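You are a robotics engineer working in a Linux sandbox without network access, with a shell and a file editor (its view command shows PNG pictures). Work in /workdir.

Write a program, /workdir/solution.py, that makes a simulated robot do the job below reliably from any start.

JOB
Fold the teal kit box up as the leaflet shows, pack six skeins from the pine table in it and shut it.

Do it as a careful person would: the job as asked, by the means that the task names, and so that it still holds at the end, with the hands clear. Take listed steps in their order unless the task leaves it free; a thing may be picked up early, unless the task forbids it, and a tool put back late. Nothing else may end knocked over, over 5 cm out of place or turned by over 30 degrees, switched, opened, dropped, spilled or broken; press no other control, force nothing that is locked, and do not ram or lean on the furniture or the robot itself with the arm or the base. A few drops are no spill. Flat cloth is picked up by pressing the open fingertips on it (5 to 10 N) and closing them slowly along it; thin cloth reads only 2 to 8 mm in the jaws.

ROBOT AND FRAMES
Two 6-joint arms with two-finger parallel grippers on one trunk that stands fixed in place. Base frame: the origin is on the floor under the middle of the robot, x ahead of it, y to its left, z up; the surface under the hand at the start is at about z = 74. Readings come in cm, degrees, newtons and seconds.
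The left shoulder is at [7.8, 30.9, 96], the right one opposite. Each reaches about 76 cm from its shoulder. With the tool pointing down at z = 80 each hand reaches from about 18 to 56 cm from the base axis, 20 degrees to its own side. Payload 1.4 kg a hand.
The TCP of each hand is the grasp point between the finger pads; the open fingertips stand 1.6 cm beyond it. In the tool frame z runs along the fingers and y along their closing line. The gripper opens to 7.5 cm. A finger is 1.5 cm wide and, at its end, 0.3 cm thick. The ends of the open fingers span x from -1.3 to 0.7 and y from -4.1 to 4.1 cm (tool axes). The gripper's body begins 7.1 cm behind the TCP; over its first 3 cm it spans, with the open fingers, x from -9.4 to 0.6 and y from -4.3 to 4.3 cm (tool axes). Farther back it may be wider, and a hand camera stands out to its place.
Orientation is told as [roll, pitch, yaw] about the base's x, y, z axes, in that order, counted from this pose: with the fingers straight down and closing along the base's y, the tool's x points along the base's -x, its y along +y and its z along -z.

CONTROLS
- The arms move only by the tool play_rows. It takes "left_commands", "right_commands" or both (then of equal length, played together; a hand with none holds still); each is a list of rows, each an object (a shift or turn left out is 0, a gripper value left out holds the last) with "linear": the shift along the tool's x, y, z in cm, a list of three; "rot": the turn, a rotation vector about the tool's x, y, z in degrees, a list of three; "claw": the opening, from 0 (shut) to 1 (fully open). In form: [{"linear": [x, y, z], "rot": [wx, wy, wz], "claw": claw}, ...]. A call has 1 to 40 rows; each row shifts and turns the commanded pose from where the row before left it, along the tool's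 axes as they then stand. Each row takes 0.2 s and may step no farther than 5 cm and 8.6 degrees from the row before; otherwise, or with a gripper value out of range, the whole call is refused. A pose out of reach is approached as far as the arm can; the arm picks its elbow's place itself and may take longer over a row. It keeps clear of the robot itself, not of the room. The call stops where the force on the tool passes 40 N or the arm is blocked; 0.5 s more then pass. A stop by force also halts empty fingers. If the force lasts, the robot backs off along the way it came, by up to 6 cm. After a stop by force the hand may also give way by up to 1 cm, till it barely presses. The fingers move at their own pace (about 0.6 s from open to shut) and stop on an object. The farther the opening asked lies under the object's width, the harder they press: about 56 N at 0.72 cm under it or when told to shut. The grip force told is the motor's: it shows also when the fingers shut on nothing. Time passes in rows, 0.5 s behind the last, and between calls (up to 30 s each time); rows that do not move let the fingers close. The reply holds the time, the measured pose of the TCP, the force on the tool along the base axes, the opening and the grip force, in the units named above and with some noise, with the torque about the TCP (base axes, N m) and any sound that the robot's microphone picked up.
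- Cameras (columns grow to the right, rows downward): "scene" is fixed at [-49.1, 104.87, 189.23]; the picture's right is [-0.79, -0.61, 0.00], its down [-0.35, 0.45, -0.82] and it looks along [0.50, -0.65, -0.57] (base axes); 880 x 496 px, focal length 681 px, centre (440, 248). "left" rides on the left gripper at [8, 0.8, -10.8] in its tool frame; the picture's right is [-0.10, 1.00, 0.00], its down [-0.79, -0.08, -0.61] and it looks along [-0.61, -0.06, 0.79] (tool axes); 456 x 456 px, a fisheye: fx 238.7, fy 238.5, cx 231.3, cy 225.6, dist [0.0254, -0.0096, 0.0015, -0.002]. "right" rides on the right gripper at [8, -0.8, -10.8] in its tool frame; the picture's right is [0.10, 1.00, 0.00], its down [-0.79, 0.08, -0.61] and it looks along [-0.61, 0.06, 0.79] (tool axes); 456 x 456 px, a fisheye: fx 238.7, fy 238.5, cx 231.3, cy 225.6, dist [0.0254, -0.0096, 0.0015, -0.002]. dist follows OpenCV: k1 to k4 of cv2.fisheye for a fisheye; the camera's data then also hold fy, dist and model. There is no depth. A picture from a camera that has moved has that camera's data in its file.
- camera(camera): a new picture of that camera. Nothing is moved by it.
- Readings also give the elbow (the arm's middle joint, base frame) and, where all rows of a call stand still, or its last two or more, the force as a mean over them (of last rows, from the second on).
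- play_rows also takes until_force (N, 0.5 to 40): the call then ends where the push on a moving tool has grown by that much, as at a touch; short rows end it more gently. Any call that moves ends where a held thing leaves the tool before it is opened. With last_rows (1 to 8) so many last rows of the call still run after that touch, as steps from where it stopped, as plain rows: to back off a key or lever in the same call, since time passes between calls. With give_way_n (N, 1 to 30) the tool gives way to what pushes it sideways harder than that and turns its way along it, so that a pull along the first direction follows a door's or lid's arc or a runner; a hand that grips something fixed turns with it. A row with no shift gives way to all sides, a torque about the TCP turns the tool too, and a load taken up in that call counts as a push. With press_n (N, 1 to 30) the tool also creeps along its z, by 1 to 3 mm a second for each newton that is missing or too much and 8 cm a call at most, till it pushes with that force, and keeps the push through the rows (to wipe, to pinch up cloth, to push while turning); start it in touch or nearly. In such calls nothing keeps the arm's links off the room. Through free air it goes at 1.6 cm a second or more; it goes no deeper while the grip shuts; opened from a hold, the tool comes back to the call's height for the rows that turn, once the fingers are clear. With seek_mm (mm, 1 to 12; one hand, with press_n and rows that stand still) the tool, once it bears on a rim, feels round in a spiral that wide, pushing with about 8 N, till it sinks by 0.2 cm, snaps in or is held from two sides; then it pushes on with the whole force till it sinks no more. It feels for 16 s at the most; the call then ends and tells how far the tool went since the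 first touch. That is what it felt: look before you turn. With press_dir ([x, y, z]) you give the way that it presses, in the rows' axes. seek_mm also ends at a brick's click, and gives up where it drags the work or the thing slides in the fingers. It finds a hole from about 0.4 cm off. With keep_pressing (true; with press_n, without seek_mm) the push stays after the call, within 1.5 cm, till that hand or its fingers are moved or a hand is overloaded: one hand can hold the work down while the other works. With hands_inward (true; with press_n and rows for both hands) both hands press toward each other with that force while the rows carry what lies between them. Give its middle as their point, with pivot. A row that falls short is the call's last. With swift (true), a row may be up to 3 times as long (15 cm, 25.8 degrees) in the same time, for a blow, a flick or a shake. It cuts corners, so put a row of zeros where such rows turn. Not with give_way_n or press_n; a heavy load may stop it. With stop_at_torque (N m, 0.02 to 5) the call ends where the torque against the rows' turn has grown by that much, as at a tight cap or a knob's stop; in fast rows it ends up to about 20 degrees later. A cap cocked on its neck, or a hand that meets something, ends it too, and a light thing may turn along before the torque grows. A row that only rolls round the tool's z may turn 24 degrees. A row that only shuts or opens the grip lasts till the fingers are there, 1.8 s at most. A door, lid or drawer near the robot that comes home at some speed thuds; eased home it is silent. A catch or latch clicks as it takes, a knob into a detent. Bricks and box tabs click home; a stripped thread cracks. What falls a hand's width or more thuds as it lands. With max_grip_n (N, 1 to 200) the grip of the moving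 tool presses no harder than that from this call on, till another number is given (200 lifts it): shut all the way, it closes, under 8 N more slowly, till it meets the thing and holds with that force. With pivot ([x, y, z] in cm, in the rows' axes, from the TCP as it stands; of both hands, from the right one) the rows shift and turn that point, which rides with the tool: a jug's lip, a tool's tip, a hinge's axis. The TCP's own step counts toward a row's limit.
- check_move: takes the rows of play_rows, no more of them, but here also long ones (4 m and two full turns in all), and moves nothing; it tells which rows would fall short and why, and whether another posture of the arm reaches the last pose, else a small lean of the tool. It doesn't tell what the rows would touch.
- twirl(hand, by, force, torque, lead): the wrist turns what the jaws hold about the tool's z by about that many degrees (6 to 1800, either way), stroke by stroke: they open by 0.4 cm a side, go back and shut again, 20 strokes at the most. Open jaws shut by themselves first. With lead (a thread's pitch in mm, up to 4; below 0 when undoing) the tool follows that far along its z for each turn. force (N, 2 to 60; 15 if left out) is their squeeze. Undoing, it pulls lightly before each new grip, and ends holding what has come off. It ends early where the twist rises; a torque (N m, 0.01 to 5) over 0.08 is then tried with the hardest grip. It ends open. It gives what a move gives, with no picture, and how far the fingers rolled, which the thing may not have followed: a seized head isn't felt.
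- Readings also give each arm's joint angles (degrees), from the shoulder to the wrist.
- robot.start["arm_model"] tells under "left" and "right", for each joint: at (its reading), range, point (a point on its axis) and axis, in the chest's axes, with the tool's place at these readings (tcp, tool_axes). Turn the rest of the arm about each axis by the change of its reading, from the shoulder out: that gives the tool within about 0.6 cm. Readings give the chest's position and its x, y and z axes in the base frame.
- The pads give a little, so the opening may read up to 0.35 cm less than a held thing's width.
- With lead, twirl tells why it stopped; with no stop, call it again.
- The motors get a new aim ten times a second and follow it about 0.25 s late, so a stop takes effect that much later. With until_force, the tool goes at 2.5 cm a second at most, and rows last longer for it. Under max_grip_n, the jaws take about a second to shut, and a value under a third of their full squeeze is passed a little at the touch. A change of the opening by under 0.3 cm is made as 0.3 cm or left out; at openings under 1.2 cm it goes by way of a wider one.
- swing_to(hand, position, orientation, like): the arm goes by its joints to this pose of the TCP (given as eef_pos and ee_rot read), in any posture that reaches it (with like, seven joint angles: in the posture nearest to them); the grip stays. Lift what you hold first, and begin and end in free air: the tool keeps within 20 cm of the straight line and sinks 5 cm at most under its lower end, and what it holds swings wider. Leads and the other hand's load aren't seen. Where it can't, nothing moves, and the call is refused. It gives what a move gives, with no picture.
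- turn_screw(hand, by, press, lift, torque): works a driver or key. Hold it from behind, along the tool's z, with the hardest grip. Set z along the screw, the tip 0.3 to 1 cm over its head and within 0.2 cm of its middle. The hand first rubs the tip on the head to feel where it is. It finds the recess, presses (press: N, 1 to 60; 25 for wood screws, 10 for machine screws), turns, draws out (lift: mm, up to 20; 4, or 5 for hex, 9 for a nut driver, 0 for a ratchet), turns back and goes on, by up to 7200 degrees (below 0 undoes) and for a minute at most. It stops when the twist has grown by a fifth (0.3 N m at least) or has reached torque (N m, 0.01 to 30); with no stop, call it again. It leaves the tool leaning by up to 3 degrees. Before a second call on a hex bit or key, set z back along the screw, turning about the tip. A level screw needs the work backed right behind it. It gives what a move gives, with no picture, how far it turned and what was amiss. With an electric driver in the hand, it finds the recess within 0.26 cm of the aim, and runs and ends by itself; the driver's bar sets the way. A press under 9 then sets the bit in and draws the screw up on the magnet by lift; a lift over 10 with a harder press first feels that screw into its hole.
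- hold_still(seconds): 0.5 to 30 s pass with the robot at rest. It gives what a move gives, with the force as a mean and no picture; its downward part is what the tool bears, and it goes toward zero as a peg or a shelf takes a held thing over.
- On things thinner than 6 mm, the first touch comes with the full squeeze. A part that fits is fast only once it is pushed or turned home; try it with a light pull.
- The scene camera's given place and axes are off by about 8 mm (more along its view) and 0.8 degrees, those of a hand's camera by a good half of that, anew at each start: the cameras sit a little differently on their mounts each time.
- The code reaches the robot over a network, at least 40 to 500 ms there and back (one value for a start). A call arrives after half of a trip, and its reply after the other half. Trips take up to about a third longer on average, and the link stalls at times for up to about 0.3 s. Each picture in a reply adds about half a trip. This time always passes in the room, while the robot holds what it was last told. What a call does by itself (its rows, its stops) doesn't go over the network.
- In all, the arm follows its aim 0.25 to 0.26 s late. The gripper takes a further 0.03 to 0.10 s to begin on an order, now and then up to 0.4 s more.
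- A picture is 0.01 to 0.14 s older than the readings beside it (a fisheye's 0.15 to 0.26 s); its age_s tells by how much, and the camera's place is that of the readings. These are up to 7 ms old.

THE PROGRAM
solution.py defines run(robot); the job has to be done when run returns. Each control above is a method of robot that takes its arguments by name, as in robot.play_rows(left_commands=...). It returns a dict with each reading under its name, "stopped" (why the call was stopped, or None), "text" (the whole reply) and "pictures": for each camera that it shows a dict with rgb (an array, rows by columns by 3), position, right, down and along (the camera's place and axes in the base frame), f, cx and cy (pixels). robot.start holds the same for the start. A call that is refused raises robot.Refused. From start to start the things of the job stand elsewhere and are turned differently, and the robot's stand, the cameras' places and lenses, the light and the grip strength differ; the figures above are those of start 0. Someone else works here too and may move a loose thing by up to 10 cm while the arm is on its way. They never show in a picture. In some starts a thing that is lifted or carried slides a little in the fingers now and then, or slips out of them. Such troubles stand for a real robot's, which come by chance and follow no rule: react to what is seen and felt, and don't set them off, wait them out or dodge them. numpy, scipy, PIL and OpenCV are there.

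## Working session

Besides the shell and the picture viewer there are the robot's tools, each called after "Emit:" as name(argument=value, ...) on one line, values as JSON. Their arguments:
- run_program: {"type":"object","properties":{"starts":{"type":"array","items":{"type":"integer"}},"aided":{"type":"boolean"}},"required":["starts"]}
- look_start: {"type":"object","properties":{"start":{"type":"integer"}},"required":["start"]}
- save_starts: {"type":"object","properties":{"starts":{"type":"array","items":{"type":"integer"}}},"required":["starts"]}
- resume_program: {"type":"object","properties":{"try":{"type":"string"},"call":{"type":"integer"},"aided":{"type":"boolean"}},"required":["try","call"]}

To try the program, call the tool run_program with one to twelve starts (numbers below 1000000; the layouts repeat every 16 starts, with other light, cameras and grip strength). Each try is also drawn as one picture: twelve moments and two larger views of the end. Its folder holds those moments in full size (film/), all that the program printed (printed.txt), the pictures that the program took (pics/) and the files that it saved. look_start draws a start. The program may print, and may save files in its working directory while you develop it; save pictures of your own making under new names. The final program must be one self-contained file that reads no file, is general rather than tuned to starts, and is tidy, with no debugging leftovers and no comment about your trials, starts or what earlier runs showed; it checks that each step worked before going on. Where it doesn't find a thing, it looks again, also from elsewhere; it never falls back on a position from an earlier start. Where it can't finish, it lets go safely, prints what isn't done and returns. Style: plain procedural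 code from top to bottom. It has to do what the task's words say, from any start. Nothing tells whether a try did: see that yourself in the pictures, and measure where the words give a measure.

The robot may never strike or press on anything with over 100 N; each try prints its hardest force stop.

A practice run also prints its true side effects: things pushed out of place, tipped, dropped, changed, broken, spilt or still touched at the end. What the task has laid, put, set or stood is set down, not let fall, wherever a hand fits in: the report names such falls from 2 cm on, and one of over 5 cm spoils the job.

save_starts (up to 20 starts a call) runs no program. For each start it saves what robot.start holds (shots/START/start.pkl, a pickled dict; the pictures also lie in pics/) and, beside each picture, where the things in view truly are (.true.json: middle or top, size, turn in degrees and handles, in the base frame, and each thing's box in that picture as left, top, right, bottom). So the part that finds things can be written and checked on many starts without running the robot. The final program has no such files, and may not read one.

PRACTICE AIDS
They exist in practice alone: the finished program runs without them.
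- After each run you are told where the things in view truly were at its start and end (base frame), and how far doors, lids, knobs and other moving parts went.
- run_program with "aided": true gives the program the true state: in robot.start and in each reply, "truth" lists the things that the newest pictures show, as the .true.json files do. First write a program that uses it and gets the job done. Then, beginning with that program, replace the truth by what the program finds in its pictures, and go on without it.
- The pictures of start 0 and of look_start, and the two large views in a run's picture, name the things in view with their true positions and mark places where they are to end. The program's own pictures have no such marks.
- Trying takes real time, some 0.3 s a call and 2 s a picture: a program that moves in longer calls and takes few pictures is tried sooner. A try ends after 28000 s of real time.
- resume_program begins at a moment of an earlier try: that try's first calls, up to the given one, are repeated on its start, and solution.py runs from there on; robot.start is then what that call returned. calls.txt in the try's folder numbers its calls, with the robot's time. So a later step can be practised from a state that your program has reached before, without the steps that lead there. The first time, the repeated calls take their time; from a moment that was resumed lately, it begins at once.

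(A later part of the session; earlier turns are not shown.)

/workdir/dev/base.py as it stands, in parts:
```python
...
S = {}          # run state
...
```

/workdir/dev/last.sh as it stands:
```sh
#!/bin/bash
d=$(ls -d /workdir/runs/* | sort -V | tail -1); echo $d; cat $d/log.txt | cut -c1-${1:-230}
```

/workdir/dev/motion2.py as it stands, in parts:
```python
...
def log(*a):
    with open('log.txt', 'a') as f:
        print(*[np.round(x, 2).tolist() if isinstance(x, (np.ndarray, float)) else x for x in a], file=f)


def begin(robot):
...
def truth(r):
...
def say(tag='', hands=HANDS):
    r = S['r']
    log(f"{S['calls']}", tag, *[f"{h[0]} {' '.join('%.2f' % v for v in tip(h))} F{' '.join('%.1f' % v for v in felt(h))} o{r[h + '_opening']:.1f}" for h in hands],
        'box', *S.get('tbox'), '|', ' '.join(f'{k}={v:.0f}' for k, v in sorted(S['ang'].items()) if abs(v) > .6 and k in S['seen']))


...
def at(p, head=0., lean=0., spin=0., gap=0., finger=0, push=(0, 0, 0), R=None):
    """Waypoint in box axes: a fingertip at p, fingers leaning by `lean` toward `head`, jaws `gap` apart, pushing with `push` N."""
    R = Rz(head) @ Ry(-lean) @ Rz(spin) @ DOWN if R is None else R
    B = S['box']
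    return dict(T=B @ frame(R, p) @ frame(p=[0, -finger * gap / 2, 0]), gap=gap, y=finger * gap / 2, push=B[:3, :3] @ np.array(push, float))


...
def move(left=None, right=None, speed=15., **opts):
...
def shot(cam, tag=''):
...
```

Emit:
run_program(starts=[7], aided=true)

```text
start 7: the program ran to its end; ended at 123 s after 36 calls; force stops 0; side effects: none; picture: runs/011_start7/film.png
truly, at the start (base frame, cm): teal kit box middle [38.8, 3.0, 74.1], turned -88.0 degrees; skein middle [23.3, -20.6, 75.3], turned -82.0 degrees; teal kit box inside top [39.0, 3.0, 74.3], turned -88.0 degrees; skein middle [47.6, 26.2, 75.3], turned -132.0 degrees; skein middle [30.4, 23.2, 75.3], turned -168.0 degrees; skein middle [47.4, -24.0, 75.3], turned 50.0 degrees; skein middle [39.3, 24.1, 75.3], turned -139.0 degrees; skein middle [30.8, -19.7, 75.3], turned -31.0 degrees; teal kit box right front ear middle [29.7, -9.3, 74.1], turned to -0.0 degrees (shut 90.0, open 0.0); teal kit box right side middle [39.2, -9.0, 74.1], turned to 0.0 degrees (shut 90.0, open 0.0); teal kit box left side middle [38.5, 15.0, 74.1], turned to 0.0 degrees (shut 90.0, open 0.0); teal kit box left front ear middle [29.0, 14.7, 74.1], turned to -0.0 degrees (shut 90.0, open 0.0); teal kit box front wall middle [29.5, 2.7, 74.1], turned to -0.0 degrees (shut 90.0, open 0.0); teal kit box wall top middle [26.8, 2.7, 74.1], turned to -0.0 degrees (shut 90.0, open 0.0); teal kit box inner wall middle [24.2, 2.6, 74.1], turned to -0.0 degrees (shut 90.0, open 0.0); teal kit box right back ear middle [48.4, -8.7, 74.1], turned to 0.0 degrees (shut 90.0, open 0.0)
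truly, at the end (base frame, cm): teal kit box middle [37.9, 4.7, 74.2], turned -90.0 degrees; skein middle [23.3, -20.6, 75.3], turned -82.0 degrees; teal kit box inside top [38.1, 4.7, 74.3], turned -90.0 degrees; skein middle [47.6, 26.2, 75.3], turned -132.0 degrees; skein middle [30.4, 23.2, 75.3], turned -168.0 degrees; skein middle [47.4, -24.0, 75.3], turned 50.0 degrees; skein middle [39.3, 24.1, 75.3], turned -139.0 degrees; skein middle [30.8, -19.7, 75.3], turned -31.0 degrees; teal kit box right side middle [37.9, -7.3, 74.4], turned to 4.9 degrees (shut 90.0, open 0.0); teal kit box left side middle [37.9, 16.8, 74.2], turned to 0.0 degrees (shut 90.0, open 0.0); teal kit box right back ear middle [47.1, -7.2, 74.4], turned to 0.0 degrees (shut 90.0, open 0.0); teal kit box left back ear middle [47.1, 16.7, 74.2], turned to 0.0 degrees (shut 90.0, open 0.0); teal kit box left front ear middle [28.4, 16.7, 74.2], turned to 0.0 degrees (shut 90.0, open 0.0); teal kit box right front ear middle [28.4, -7.3, 74.4], turned to 0.0 degrees (shut 90.0, open 0.0); teal kit box back wall middle [47.2, 4.7, 74.2], turned to -0.0 degrees (shut 90.0, open 0.0); teal kit box front wall middle [28.6, 4.7, 74.2], turned to 0.0 degrees (shut 90.0, open 0.0)
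truly, parts that move: teal kit box right front ear turns from 90 (shut) to 0 (open) degrees: -0 at the start, -0 to -0 on the way, 0 at the end; teal kit box right side turns from 90 (shut) to 0 (open) degrees: 0 at the start, 0 to 23 on the way, 4.9 at the end; teal kit box left side turns from 90 (shut) to 0 (open) degrees: 0 at the start, 0 to 0 on the way, 0 at the end; teal kit box left front ear turns from 90 (shut) to 0 (open) degrees: -0 at the start, -0 to -0 on the way, 0 at the end; teal kit box front wall turns from 90 (shut) to 0 (open) degrees: -0 at the start, -0 to -0 on the way, 0 at the end; teal kit box wall top turns from 90 (shut) to 0 (open) degrees: -0 at the start, -0 to -0 on the way, 0 at the end; teal kit box inner wall turns from 90 (shut) to 0 (open) degrees: -0 at the start, -0 to -0 on the way, 0 at the end; teal kit box right back ear turns from 90 (shut) to 0 (open) degrees: 0 at the start, 0 to 0 on the way, 0 at the end
```

```bash
/workdir/dev/last.sh | sed 's/ o[0-9.]* box 3[89].. [23].. 74.[12] 2.0 0//'
```

```text
/workdir/runs/011_start7
2 hold l -0.53 4.49 -0.46 F0.4 -1.1 -21.4 o0.0 r -0.03 -16.21 9.86 F-0.1 0.3 0.1 | 
4 (8, 8) r 0.06 -14.05 -0.41 F-0.2 7.8 -1.1 | 
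5 5 r 0.15 -14.01 -0.07 F-0.2 7.9 2.5 | sideR=3
6 15 r 0.14 -13.93 0.75 F-0.2 7.9 3.3 | sideR=13
7 25 r 0.16 -13.68 1.56 F-0.2 8.0 3.0 | sideR=23
8 35 r 1.31 -9.25 3.71 F-0.6 0.7 -0.6 | sideR=6
9 45 r 0.61 -9.38 3.73 F-0.0 0.1 0.4 | sideR=6
11 45 r 0.22 -10.61 2.73 F0.2 0.2 -0.1 | sideR=6
12 rest l -0.54 4.50 -0.45 F0.3 -1.2 -21.8 o0.0 r 0.18 -17.10 5.05 F0.0 0.3 -0.5 | sideR=6
13 (-11, 2) r -0.33 -10.10 2.01 F0.3 -1.6 4.0 | sideR=5
   fold 4.6 rest 4.6 4.6
15 (-10, 2.5) r 0.21 -8.99 3.07 F0.1 0.1 0.6 | sideR=5
   fold 4.6 rest 4.6 4.6
17 (-9, 3) r 0.13 -7.75 3.64 F0.4 -0.8 1.4 | sideR=5
   fold 4.6 rest 4.6 4.6
19 (-8, 3) r 0.42 -6.97 3.63 F0.3 1.0 -0.4 | sideR=5
   fold 4.6 rest 4.6 4.6
21 (-7, 3) r -0.16 -5.85 3.62 F0.1 -0.8 0.9 | sideR=5
   fold 4.6 rest 4.6 4.7
23 (-6.5, 2) r 0.05 -5.36 2.54 F-0.1 -0.5 0.6 | sideR=5
   fold 4.7 rest 4.7 4.7
25 (-6, 1) r 0.23 -5.06 1.62 F-0.2 0.2 0.8 | sideR=5
   fold 4.8 rest 4.8 4.8
29  l -0.10 8.12 12.05 F-0.0 -0.1 0.0 o0.0 r 0.06 -17.06 10.00 F0.1 0.4 -0.5 o0.0 box 37.9 4.7 74.2 0.0 0 | sideR=5
```

```bash
cd /workdir/dev
cat > e4.py <<'EOF'

def arc(a, r=4.7):
    return np.array([0, -9.65 - r * np.cos(np.radians(a)), r * np.sin(np.radians(a))])

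def run(robot):
    begin(robot)
    R = ['right']
    hold = lambda z, f=(0, 0, 0): at([0, 4, z], -90, 35, 90, push=f)
    move(left=hold(10), right=at([0, -16, 10], 90, 20, -90, 7.5, -1))
    move(left=[hold(1), hold(-.3, [0, 0, -3]), hold(-.3, [0, 0, -22])], speed=8); say('hold')
    t = lambda p, lean, f=(0, 0, 0): at(p, 90, lean, -90, 7.5, -1, f)
    z0 = np.array([0, .3, -.42])
    N, l = 9, 8
    move(right=[t([0, -15.5, 5], l), t([0, -15.5, 1.5], l)])
    move(right=[t([0, -15.2, -.4], l, [0, 0, -2]), t(arc(0) + z0, l, [0, 2, -2]), t(arc(0) + z0, l, [0, N, -1])], speed=5); say((N, l), R)
    move(right=[t(arc(5) + z0, l, [0, 10, 2.5]), t(arc(24) + z0, l, [0, 10, 2.5])], speed=8); say('', R)
    move(right=[t(arc(10) + z0, l, [0, 4, 1]), t([0, -15.5, .5], 20), t([0, -15.5, 0], 40)]); say('rest', R)
    move(right=[t([0, -15.2, -.4], 40, [0, 0, -1.5]), t([0, -13.3, -.4], 40, [0, 4, -1])], speed=5); say('under', R)
    move(right=[t([0, -13, .3], 40, [0, 4, 2])], speed=5); say('under', R)
    move(right=[t([0, -12.5, 1.2], 40, [0, 4, 3])], speed=5); say('under', R)
    shot('right')
    move(right=[t([0, -12.5, 0], 40), t([0, -17, 0], 40), t([0, -17, 5], 30)]); say('rest')
    if S['ang']['sideR'] < 7: return
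    t = lambda y, z, lean, f=0: at([0, y, z], 90, lean, -90, push=[0, f, 0])
    for y, z in [(-11, 2), (-10, 2.5), (-9, 3), (-8, 3), (-7, 3), (-6.5, 2), (-6, 1)]:
        move(right=[t(-16, 5, 40), t(-16, -.1, 40), t(-13.5, -.1, 40), t(y, z, 40, 3)], speed=10); a = S['ang']['sideR']; say((y, z), R)
        move(right=[t(-10, 3.5, 40), t(-16, 3, 40)] if y > -9.5 else t(-16, z, 40), speed=10); b = S['ang']['sideR']
        truth(robot.hold_still(seconds=10)); log('   fold', a, 'rest', b, S['ang']['sideR'])
    shot('right'); shot('left')
    move(right=t(-17, 10, 30), left=[hold(-.3), hold(8)]); say()
EOF
cat base.py model.py motion2.py e4.py > ../solution.py
```

```text
(no output)
```

Emit:
run_program(starts=[7], aided=true)

```text
start 7: the program ran to its end; ended at 124 s after 35 calls; force stops 0; side effects: none; picture: runs/012_start7/film.png
truly, at the start (base frame, cm): teal kit box middle [38.8, 3.0, 74.1], turned -88.0 degrees; skein middle [23.3, -20.6, 75.3], turned -82.0 degrees; teal kit box inside top [39.0, 3.0, 74.3], turned -88.0 degrees; skein middle [47.6, 26.2, 75.3], turned -132.0 degrees; skein middle [30.4, 23.2, 75.3], turned -168.0 degrees; skein middle [47.4, -24.0, 75.3], turned 50.0 degrees; skein middle [39.3, 24.1, 75.3], turned -139.0 degrees; skein middle [30.8, -19.7, 75.3], turned -31.0 degrees; teal kit box right front ear middle [29.7, -9.3, 74.1], turned to -0.0 degrees (shut 90.0, open 0.0); teal kit box right side middle [39.2, -9.0, 74.1], turned to 0.0 degrees (shut 90.0, open 0.0); teal kit box left side middle [38.5, 15.0, 74.1], turned to 0.0 degrees (shut 90.0, open 0.0); teal kit box left front ear middle [29.0, 14.7, 74.1], turned to -0.0 degrees (shut 90.0, open 0.0); teal kit box front wall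 middle [29.5, 2.7, 74.1], turned to -0.0 degrees (shut 90.0, open 0.0); teal kit box wall top middle [26.8, 2.7, 74.1], turned to -0.0 degrees (shut 90.0, open 0.0); teal kit box inner wall middle [24.2, 2.6, 74.1], turned to -0.0 degrees (shut 90.0, open 0.0); teal kit box right back ear middle [48.4, -8.7, 74.1], turned to 0.0 degrees (shut 90.0, open 0.0)
truly, at the end (base frame, cm): teal kit box middle [39.3, 3.9, 74.2], turned -88.0 degrees; skein middle [23.3, -20.6, 75.3], turned -82.0 degrees; teal kit box inside top [39.4, 3.9, 74.3], turned -88.0 degrees; skein middle [47.6, 26.2, 75.3], turned -132.0 degrees; skein middle [30.4, 23.2, 75.3], turned -168.0 degrees; skein middle [47.4, -24.0, 75.3], turned 50.0 degrees; skein middle [39.3, 24.1, 75.3], turned -139.0 degrees; skein middle [30.8, -19.7, 75.3], turned -31.0 degrees; teal kit box left side middle [38.9, 15.9, 74.2], turned to 0.0 degrees (shut 90.0, open 0.0); teal kit box right side middle [39.6, -8.1, 74.6], turned to 11.3 degrees (shut 90.0, open 0.0); teal kit box front wall middle [30.0, 3.6, 74.2], turned to 0.1 degrees (shut 90.0, open 0.0); teal kit box back wall middle [48.6, 4.1, 74.2], turned to -0.0 degrees (shut 90.0, open 0.0); teal kit box left front ear middle [29.4, 15.6, 74.2], turned to 0.1 degrees (shut 90.0, open 0.0); teal kit box wall top middle [27.3, 3.5, 74.2], turned to -0.0 degrees (shut 90.0, open 0.0); teal kit box left back ear middle [48.1, 16.1, 74.2], turned to 0.1 degrees (shut 90.0, open 0.0); teal kit box right front ear middle [30.1, -8.4, 74.6], turned to -0.0 degrees (shut 90.0, open 0.0)
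truly, parts that move: teal kit box right front ear turns from 90 (shut) to 0 (open) degrees: -0 at the start, -0 to -0 on the way, -0 at the end; teal kit box right side turns from 90 (shut) to 0 (open) degrees: 0 at the start, 0 to 25.9 on the way, 11.3 at the end; teal kit box left side turns from 90 (shut) to 0 (open) degrees: 0 at the start, 0 to 0 on the way, 0 at the end; teal kit box left front ear turns from 90 (shut) to 0 (open) degrees: -0 at the start, -0 to 0.1 on the way, 0.1 at the end; teal kit box front wall turns from 90 (shut) to 0 (open) degrees: -0 at the start, -0 to 0.1 on the way, 0.1 at the end; teal kit box wall top turns from 90 (shut) to 0 (open) degrees: -0 at the start, -0 to -0 on the way, -0 at the end; teal kit box inner wall turns from 90 (shut) to 0 (open) degrees: -0 at the start, -0 to -0 on the way, 0 at the end; teal kit box right back ear turns from 90 (shut) to 0 (open) degrees: 0 at the start, 0 to 0 on the way, 0 at the end
```

```bash
/workdir/dev/last.sh | sed 's/ o[0-9.]* box 3[89].. [23].. 74.[12] 2.0 0//'
```

```text
/workdir/runs/012_start7
2 hold l -0.53 4.49 -0.46 F0.4 -1.1 -21.4 o0.0 r -0.03 -16.21 9.86 F-0.1 0.3 0.1 | 
4 (9, 8) r 0.09 -14.01 -0.42 F-0.2 8.7 -1.4 | 
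5  r 0.21 -13.63 1.44 F-0.5 9.8 3.6 | sideR=22
6 rest r -0.20 -15.68 -0.19 F-0.3 -0.0 0.5 | sideR=4
7 under r 0.11 -13.82 -0.37 F0.0 6.6 -4.7 | sideR=8
8 under r 0.13 -13.54 0.18 F-0.4 6.3 -1.3 | sideR=15
9 under r 0.13 -13.24 0.93 F-0.4 6.6 0.0 | sideR=25
11 rest l -0.55 4.51 -0.46 F0.2 -1.3 -22.0 o0.0 r 0.08 -17.14 4.94 F-0.2 0.3 -0.7 | sideR=9
12 (-11, 2) r 0.10 -14.02 0.55 F-0.1 12.8 -4.7 | sideR=16
   fold 15.9 rest 7.6 7.6
14 (-10, 2.5) r -0.32 -9.39 2.58 F1.1 0.3 3.2 | sideR=9
   fold 8.6 rest 8.6 8.6
16 (-9, 3) r 0.12 -13.03 1.39 F-0.0 15.2 -5.2 | sideR=26
   fold 25.9 rest 8.3 8.3
18 (-8, 3) r -0.24 -12.73 0.79 F-0.3 15.3 -3.0 o0.0 box 39.0 4.1 74.1 2.0 0 | sideR=18
   fold 18.5 rest 8.5 8.5
20 (-7, 3) r -0.11 -12.86 0.47 F-0.1 18.9 -6.1 o0.0 box 39.0 4.1 74.1 2.0 0 | sideR=13
   fold 13.3 rest 8.7 8.7
22 (-6.5, 2) r -0.28 -12.80 -0.30 F-0.2 19.7 -6.5 o0.0 box 39.0 4.1 74.1 2.0 0 | sideR=5
   fold 5.1 rest 9.1 9.1
24 (-6, 1) r -0.04 -11.71 -0.40 F0.6 20.8 -10.1 o0.0 box 39.3 5.3 74.1 1.0 0 | sideR=2
   fold 1.6 rest 11.4 11.4
28  l -0.09 4.12 8.14 F-0.2 -0.6 -0.9 o0.0 r -0.08 -17.03 10.00 F-0.1 -0.0 0.0 | sideR=11
```

```bash
cd /workdir/dev; python3 - <<'EOF'
s=open('e4.py').read()
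a=s.index("    move(right=[t([0, -13, .3]")
s=s[:a]+'''    def f(a, n=0, u=0):
        c, s = np.cos(np.radians(a)), np.sin(np.radians(a))
        return [0, n * c + u * s, -n * s + u * c]
    w = lambda a, r, n, u: t(arc(a, r) + [0, 0, -.3], 40, f(a, n, u))
    move(right=[w(20, 4.3, 4, 3.5), w(35, 4.1, 3, 4)], speed=6); say('', R)
    move(right=[w(50, 3.7, 2, 4)], speed=6); say('', R)
    shot('right')
    for a in (60, 75, 90, 105, 120, 135, 150):
        move(right=[w(b, 3.6, 0, 4) for b in range(a - 30, a + 1, 15)], speed=8); say(a, R)
        move(right=[w(b, 3.6, 0, 0) for b in range(a - 15, a - 46, -15)], speed=8); b = S['ang']['sideR']
        truth(robot.hold_still(seconds=10)); log('   rest', b, S['ang']['sideR'])
    shot('right'); shot('left')
    move(right=t([0, -17, 10], 30), left=[hold(-.3), hold(8)]); say()
'''
open('e4.py','w').write(s)
EOF
cat base.py model.py motion2.py e4.py > ../solution.py
```

```text
(no output)
```

Emit:
run_program(starts=[7], aided=true)

```text
start 7: the program ran to its end; ended at 110 s after 34 calls; force stops 0; side effects: none; picture: runs/013_start7/film.png
truly, at the start (base frame, cm): teal kit box middle [38.8, 3.0, 74.1], turned -88.0 degrees; skein middle [23.3, -20.6, 75.3], turned -82.0 degrees; teal kit box inside top [39.0, 3.0, 74.3], turned -88.0 degrees; skein middle [47.6, 26.2, 75.3], turned -132.0 degrees; skein middle [30.4, 23.2, 75.3], turned -168.0 degrees; skein middle [47.4, -24.0, 75.3], turned 50.0 degrees; skein middle [39.3, 24.1, 75.3], turned -139.0 degrees; skein middle [30.8, -19.7, 75.3], turned -31.0 degrees; teal kit box right front ear middle [29.7, -9.3, 74.1], turned to -0.0 degrees (shut 90.0, open 0.0); teal kit box right side middle [39.2, -9.0, 74.1], turned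 to 0.0 degrees (shut 90.0, open 0.0); teal kit box left side middle [38.5, 15.0, 74.1], turned to 0.0 degrees (shut 90.0, open 0.0); teal kit box left front ear middle [29.0, 14.7, 74.1], turned to -0.0 degrees (shut 90.0, open 0.0); teal kit box front wall middle [29.5, 2.7, 74.1], turned to -0.0 degrees (shut 90.0, open 0.0); teal kit box wall top middle [26.8, 2.7, 74.1], turned to -0.0 degrees (shut 90.0, open 0.0); teal kit box inner wall middle [24.2, 2.6, 74.1], turned to -0.0 degrees (shut 90.0, open 0.0); teal kit box right back ear middle [48.4, -8.7, 74.1], turned to 0.0 degrees (shut 90.0, open 0.0)
truly, at the end (base frame, cm): teal kit box middle [38.8, 2.9, 74.2], turned -88.0 degrees; skein middle [23.3, -20.6, 75.3], turned -82.0 degrees; teal kit box inside top [39.0, 2.9, 74.3], turned -88.0 degrees; skein middle [47.6, 26.2, 75.3], turned -132.0 degrees; skein middle [30.4, 23.2, 75.3], turned -168.0 degrees; skein middle [47.4, -24.0, 75.3], turned 50.0 degrees; skein middle [39.3, 24.1, 75.3], turned -139.0 degrees; skein middle [30.8, -19.7, 75.3], turned -31.0 degrees; teal kit box left side middle [38.4, 15.0, 74.2], turned to 0.0 degrees (shut 90.0, open 0.0); teal kit box right side middle [39.1, -7.5, 76.4], turned to 71.3 degrees (shut 90.0, open 0.0); teal kit box front wall middle [29.5, 2.7, 74.2], turned to 0.0 degrees (shut 90.0, open 0.0); teal kit box back wall middle [48.1, 3.2, 74.2], turned to 0.0 degrees (shut 90.0, open 0.0); teal kit box left front ear middle [29.0, 14.6, 74.2], turned to 0.0 degrees (shut 90.0, open 0.0); teal kit box right back ear middle [48.3, -7.2, 76.4], turned to -0.9 degrees (shut 90.0, open 0.0); teal kit box left back ear middle [47.7, 15.2, 74.2], turned to 0.0 degrees (shut 90.0, open 0.0); teal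 kit box right front ear middle [29.6, -7.8, 76.4], turned to -0.9 degrees (shut 90.0, open 0.0)
truly, parts that move: teal kit box right front ear turns from 90 (shut) to 0 (open) degrees: -0 at the start, -4.2 to -0 on the way, -0.9 at the end; teal kit box right side turns from 90 (shut) to 0 (open) degrees: 0 at the start, 0 to 137 on the way, 71.3 at the end; teal kit box left side turns from 90 (shut) to 0 (open) degrees: 0 at the start, 0 to 0 on the way, 0 at the end; teal kit box left front ear turns from 90 (shut) to 0 (open) degrees: -0 at the start, -0 to -0 on the way, 0 at the end; teal kit box front wall turns from 90 (shut) to 0 (open) degrees: -0 at the start, -0 to -0 on the way, 0 at the end; teal kit box wall top turns from 90 (shut) to 0 (open) degrees: -0 at the start, -0 to -0 on the way, 0 at the end; teal kit box inner wall turns from 90 (shut) to 0 (open) degrees: -0 at the start, -0 to -0 on the way, 0 at the end; teal kit box right back ear turns from 90 (shut) to 0 (open) degrees: 0 at the start, -4.2 to 0 on the way, -0.9 at the end
```

```bash
/workdir/dev/last.sh | sed 's/ o[0-9.]* box 3[89].. [23].. 74.[12] 2.0 0//'
```

```text
/workdir/runs/013_start7
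2 hold l -0.53 4.49 -0.46 F0.4 -1.1 -21.4 o0.0 r -0.03 -16.21 9.86 F-0.1 0.3 0.1 | 
4 (9, 8) r 0.06 -14.02 -0.40 F-0.1 8.8 -1.8 | 
5  r 0.15 -13.65 1.39 F-0.3 9.7 3.4 | sideR=21
6 rest r 0.02 -15.60 0.04 F-0.3 -0.0 0.4 | sideR=5
7 under r 0.01 -13.80 -0.37 F0.0 6.6 -4.8 | sideR=8
8  r 0.12 -12.99 1.96 F-0.6 4.6 0.8 | sideR=37
9  r 0.11 -12.13 2.42 F-0.2 4.9 -0.1 | sideR=49
11 60 r 0.14 -11.82 2.69 F-0.3 4.8 0.6 | sideR=54
   rest 24.6 24.6
13 75 r -0.14 -11.05 2.72 F-0.1 5.1 -0.3 | sideR=65
   rest 34.5 33.8
15 90 r -0.07 -9.84 2.91 F0.1 4.4 0.2 | sideR=87
   rest 47.3 46.6
17 105 r -0.12 -8.88 3.04 F0.0 3.8 0.1 | sideR=103
   rest 59.8 59.4
19 120 r -0.14 -8.10 2.58 F-0.3 3.3 -1.1 | sideR=118
   rest 71.3 70.8
21 135 r -0.28 -7.40 2.10 F0.2 3.8 -3.7 | sideR=133
   rest 86.4 85.6
23 150 r -0.18 -7.18 1.98 F0.7 5.6 -7.8 | bearR=-4 fearR=-4 sideR=137
   rest 101.3 100.4
27  l -0.13 3.70 8.14 F0.1 0.7 -0.0 o0.0 r 0.06 -16.89 10.16 F0.3 -0.2 0.2 | bearR=-1 fearR=-1 sideR=71
```

```bash
cd /workdir; ls -la . dev runs; wc -l dev/*.py
```

```text
.:
total 52
drwxr-xr-x  8 agent agent  4096 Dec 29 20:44 .
drwxr-xr-x 22 root  root   4096 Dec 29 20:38 ..
drwxr-xr-x  2 agent agent  4096 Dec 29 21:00 dev
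drwxr-xr-x  2 agent agent  4096 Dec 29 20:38 pics
drwxr-xr-x 14 agent agent  4096 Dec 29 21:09 runs
drwxr-xr-x 18 agent agent  4096 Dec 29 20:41 shots
-rw-r--r--  1 agent agent 14964 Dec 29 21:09 solution.py
drwxr-xr-x  3 agent agent  4096 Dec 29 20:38 start0
drwxr-xr-x  2 agent agent  4096 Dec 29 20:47 tmp

dev:
total 84
drwxr-xr-x 2 agent agent 4096 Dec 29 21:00 .
drwxr-xr-x 8 agent agent 4096 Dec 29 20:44 ..
-rw-r--r-- 1 agent agent 4030 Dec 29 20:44 base.py
-rw-r--r-- 1 agent agent 1312 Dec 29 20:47 calfit.py
-rw-r--r-- 1 agent agent 1922 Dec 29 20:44 e1.py
-rw-r--r-- 1 agent agent  945 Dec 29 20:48 e2.py
-rw-r--r-- 1 agent agent 1034 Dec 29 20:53 e3.py
-rw-r--r-- 1 agent agent 1825 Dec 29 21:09 e4.py
-rw-r--r-- 1 agent agent  971 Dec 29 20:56 e5.py
-rw-r--r-- 1 agent agent 3789 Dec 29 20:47 fitflat.py
-rw-r--r-- 1 agent agent 1256 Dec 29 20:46 geo.py
-rw-r--r-- 1 agent agent 1315 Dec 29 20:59 kfit.py
-rwxr-xr-x 1 agent agent  104 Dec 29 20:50 last.sh
-rw-r--r-- 1 agent agent 2352 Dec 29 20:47 model.py
-rw-r--r-- 1 agent agent 2402 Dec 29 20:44 motion0.py
-rw-r--r-- 1 agent agent 5487 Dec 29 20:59 motion1.py
-rw-r--r-- 1 agent agent 6757 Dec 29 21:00 motion2.py
-rw-r--r-- 1 agent agent  991 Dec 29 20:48 tips.py
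-rw-r--r-- 1 agent agent 1133 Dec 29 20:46 view.py

runs:
total 56
drwxr-xr-x 14 agent agent 4096 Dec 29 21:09 .
drwxr-xr-x  8 agent agent 4096 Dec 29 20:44 ..
drwxr-xr-x  4 agent agent 4096 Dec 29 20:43 002_start7
drwxr-xr-x  4 agent agent 4096 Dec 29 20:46 003_start7
drwxr-xr-x  4 agent agent 4096 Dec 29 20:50 004_start7
drwxr-xr-x  4 agent agent 4096 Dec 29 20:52 005_start7
drwxr-xr-x  4 agent agent 4096 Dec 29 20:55 006_start7
drwxr-xr-x  4 agent agent 4096 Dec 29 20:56 007_start7
drwxr-xr-x  4 agent agent 4096 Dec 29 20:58 008_start7
drwxr-xr-x  4 agent agent 4096 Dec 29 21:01 009_start7
drwxr-xr-x  4 agent agent 4096 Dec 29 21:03 010_start7
drwxr-xr-x  4 agent agent 4096 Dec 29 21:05 011_start7
drwxr-xr-x  4 agent agent 4096 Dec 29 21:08 012_start7
drwxr-xr-x  4 agent agent 4096 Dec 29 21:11 013_start7
  126 dev/base.py
   23 dev/calfit.py
   34 dev/e1.py
   18 dev/e2.py
   20 dev/e3.py
   31 dev/e4.py
   17 dev/e5.py
   75 dev/fitflat.py
   26 dev/geo.py
   24 dev/kfit.py
   44 dev/model.py
   68 dev/motion0.py
  132 dev/motion1.py
  163 dev/motion2.py
   20 dev/tips.py
   19 dev/view.py
  840 total
```

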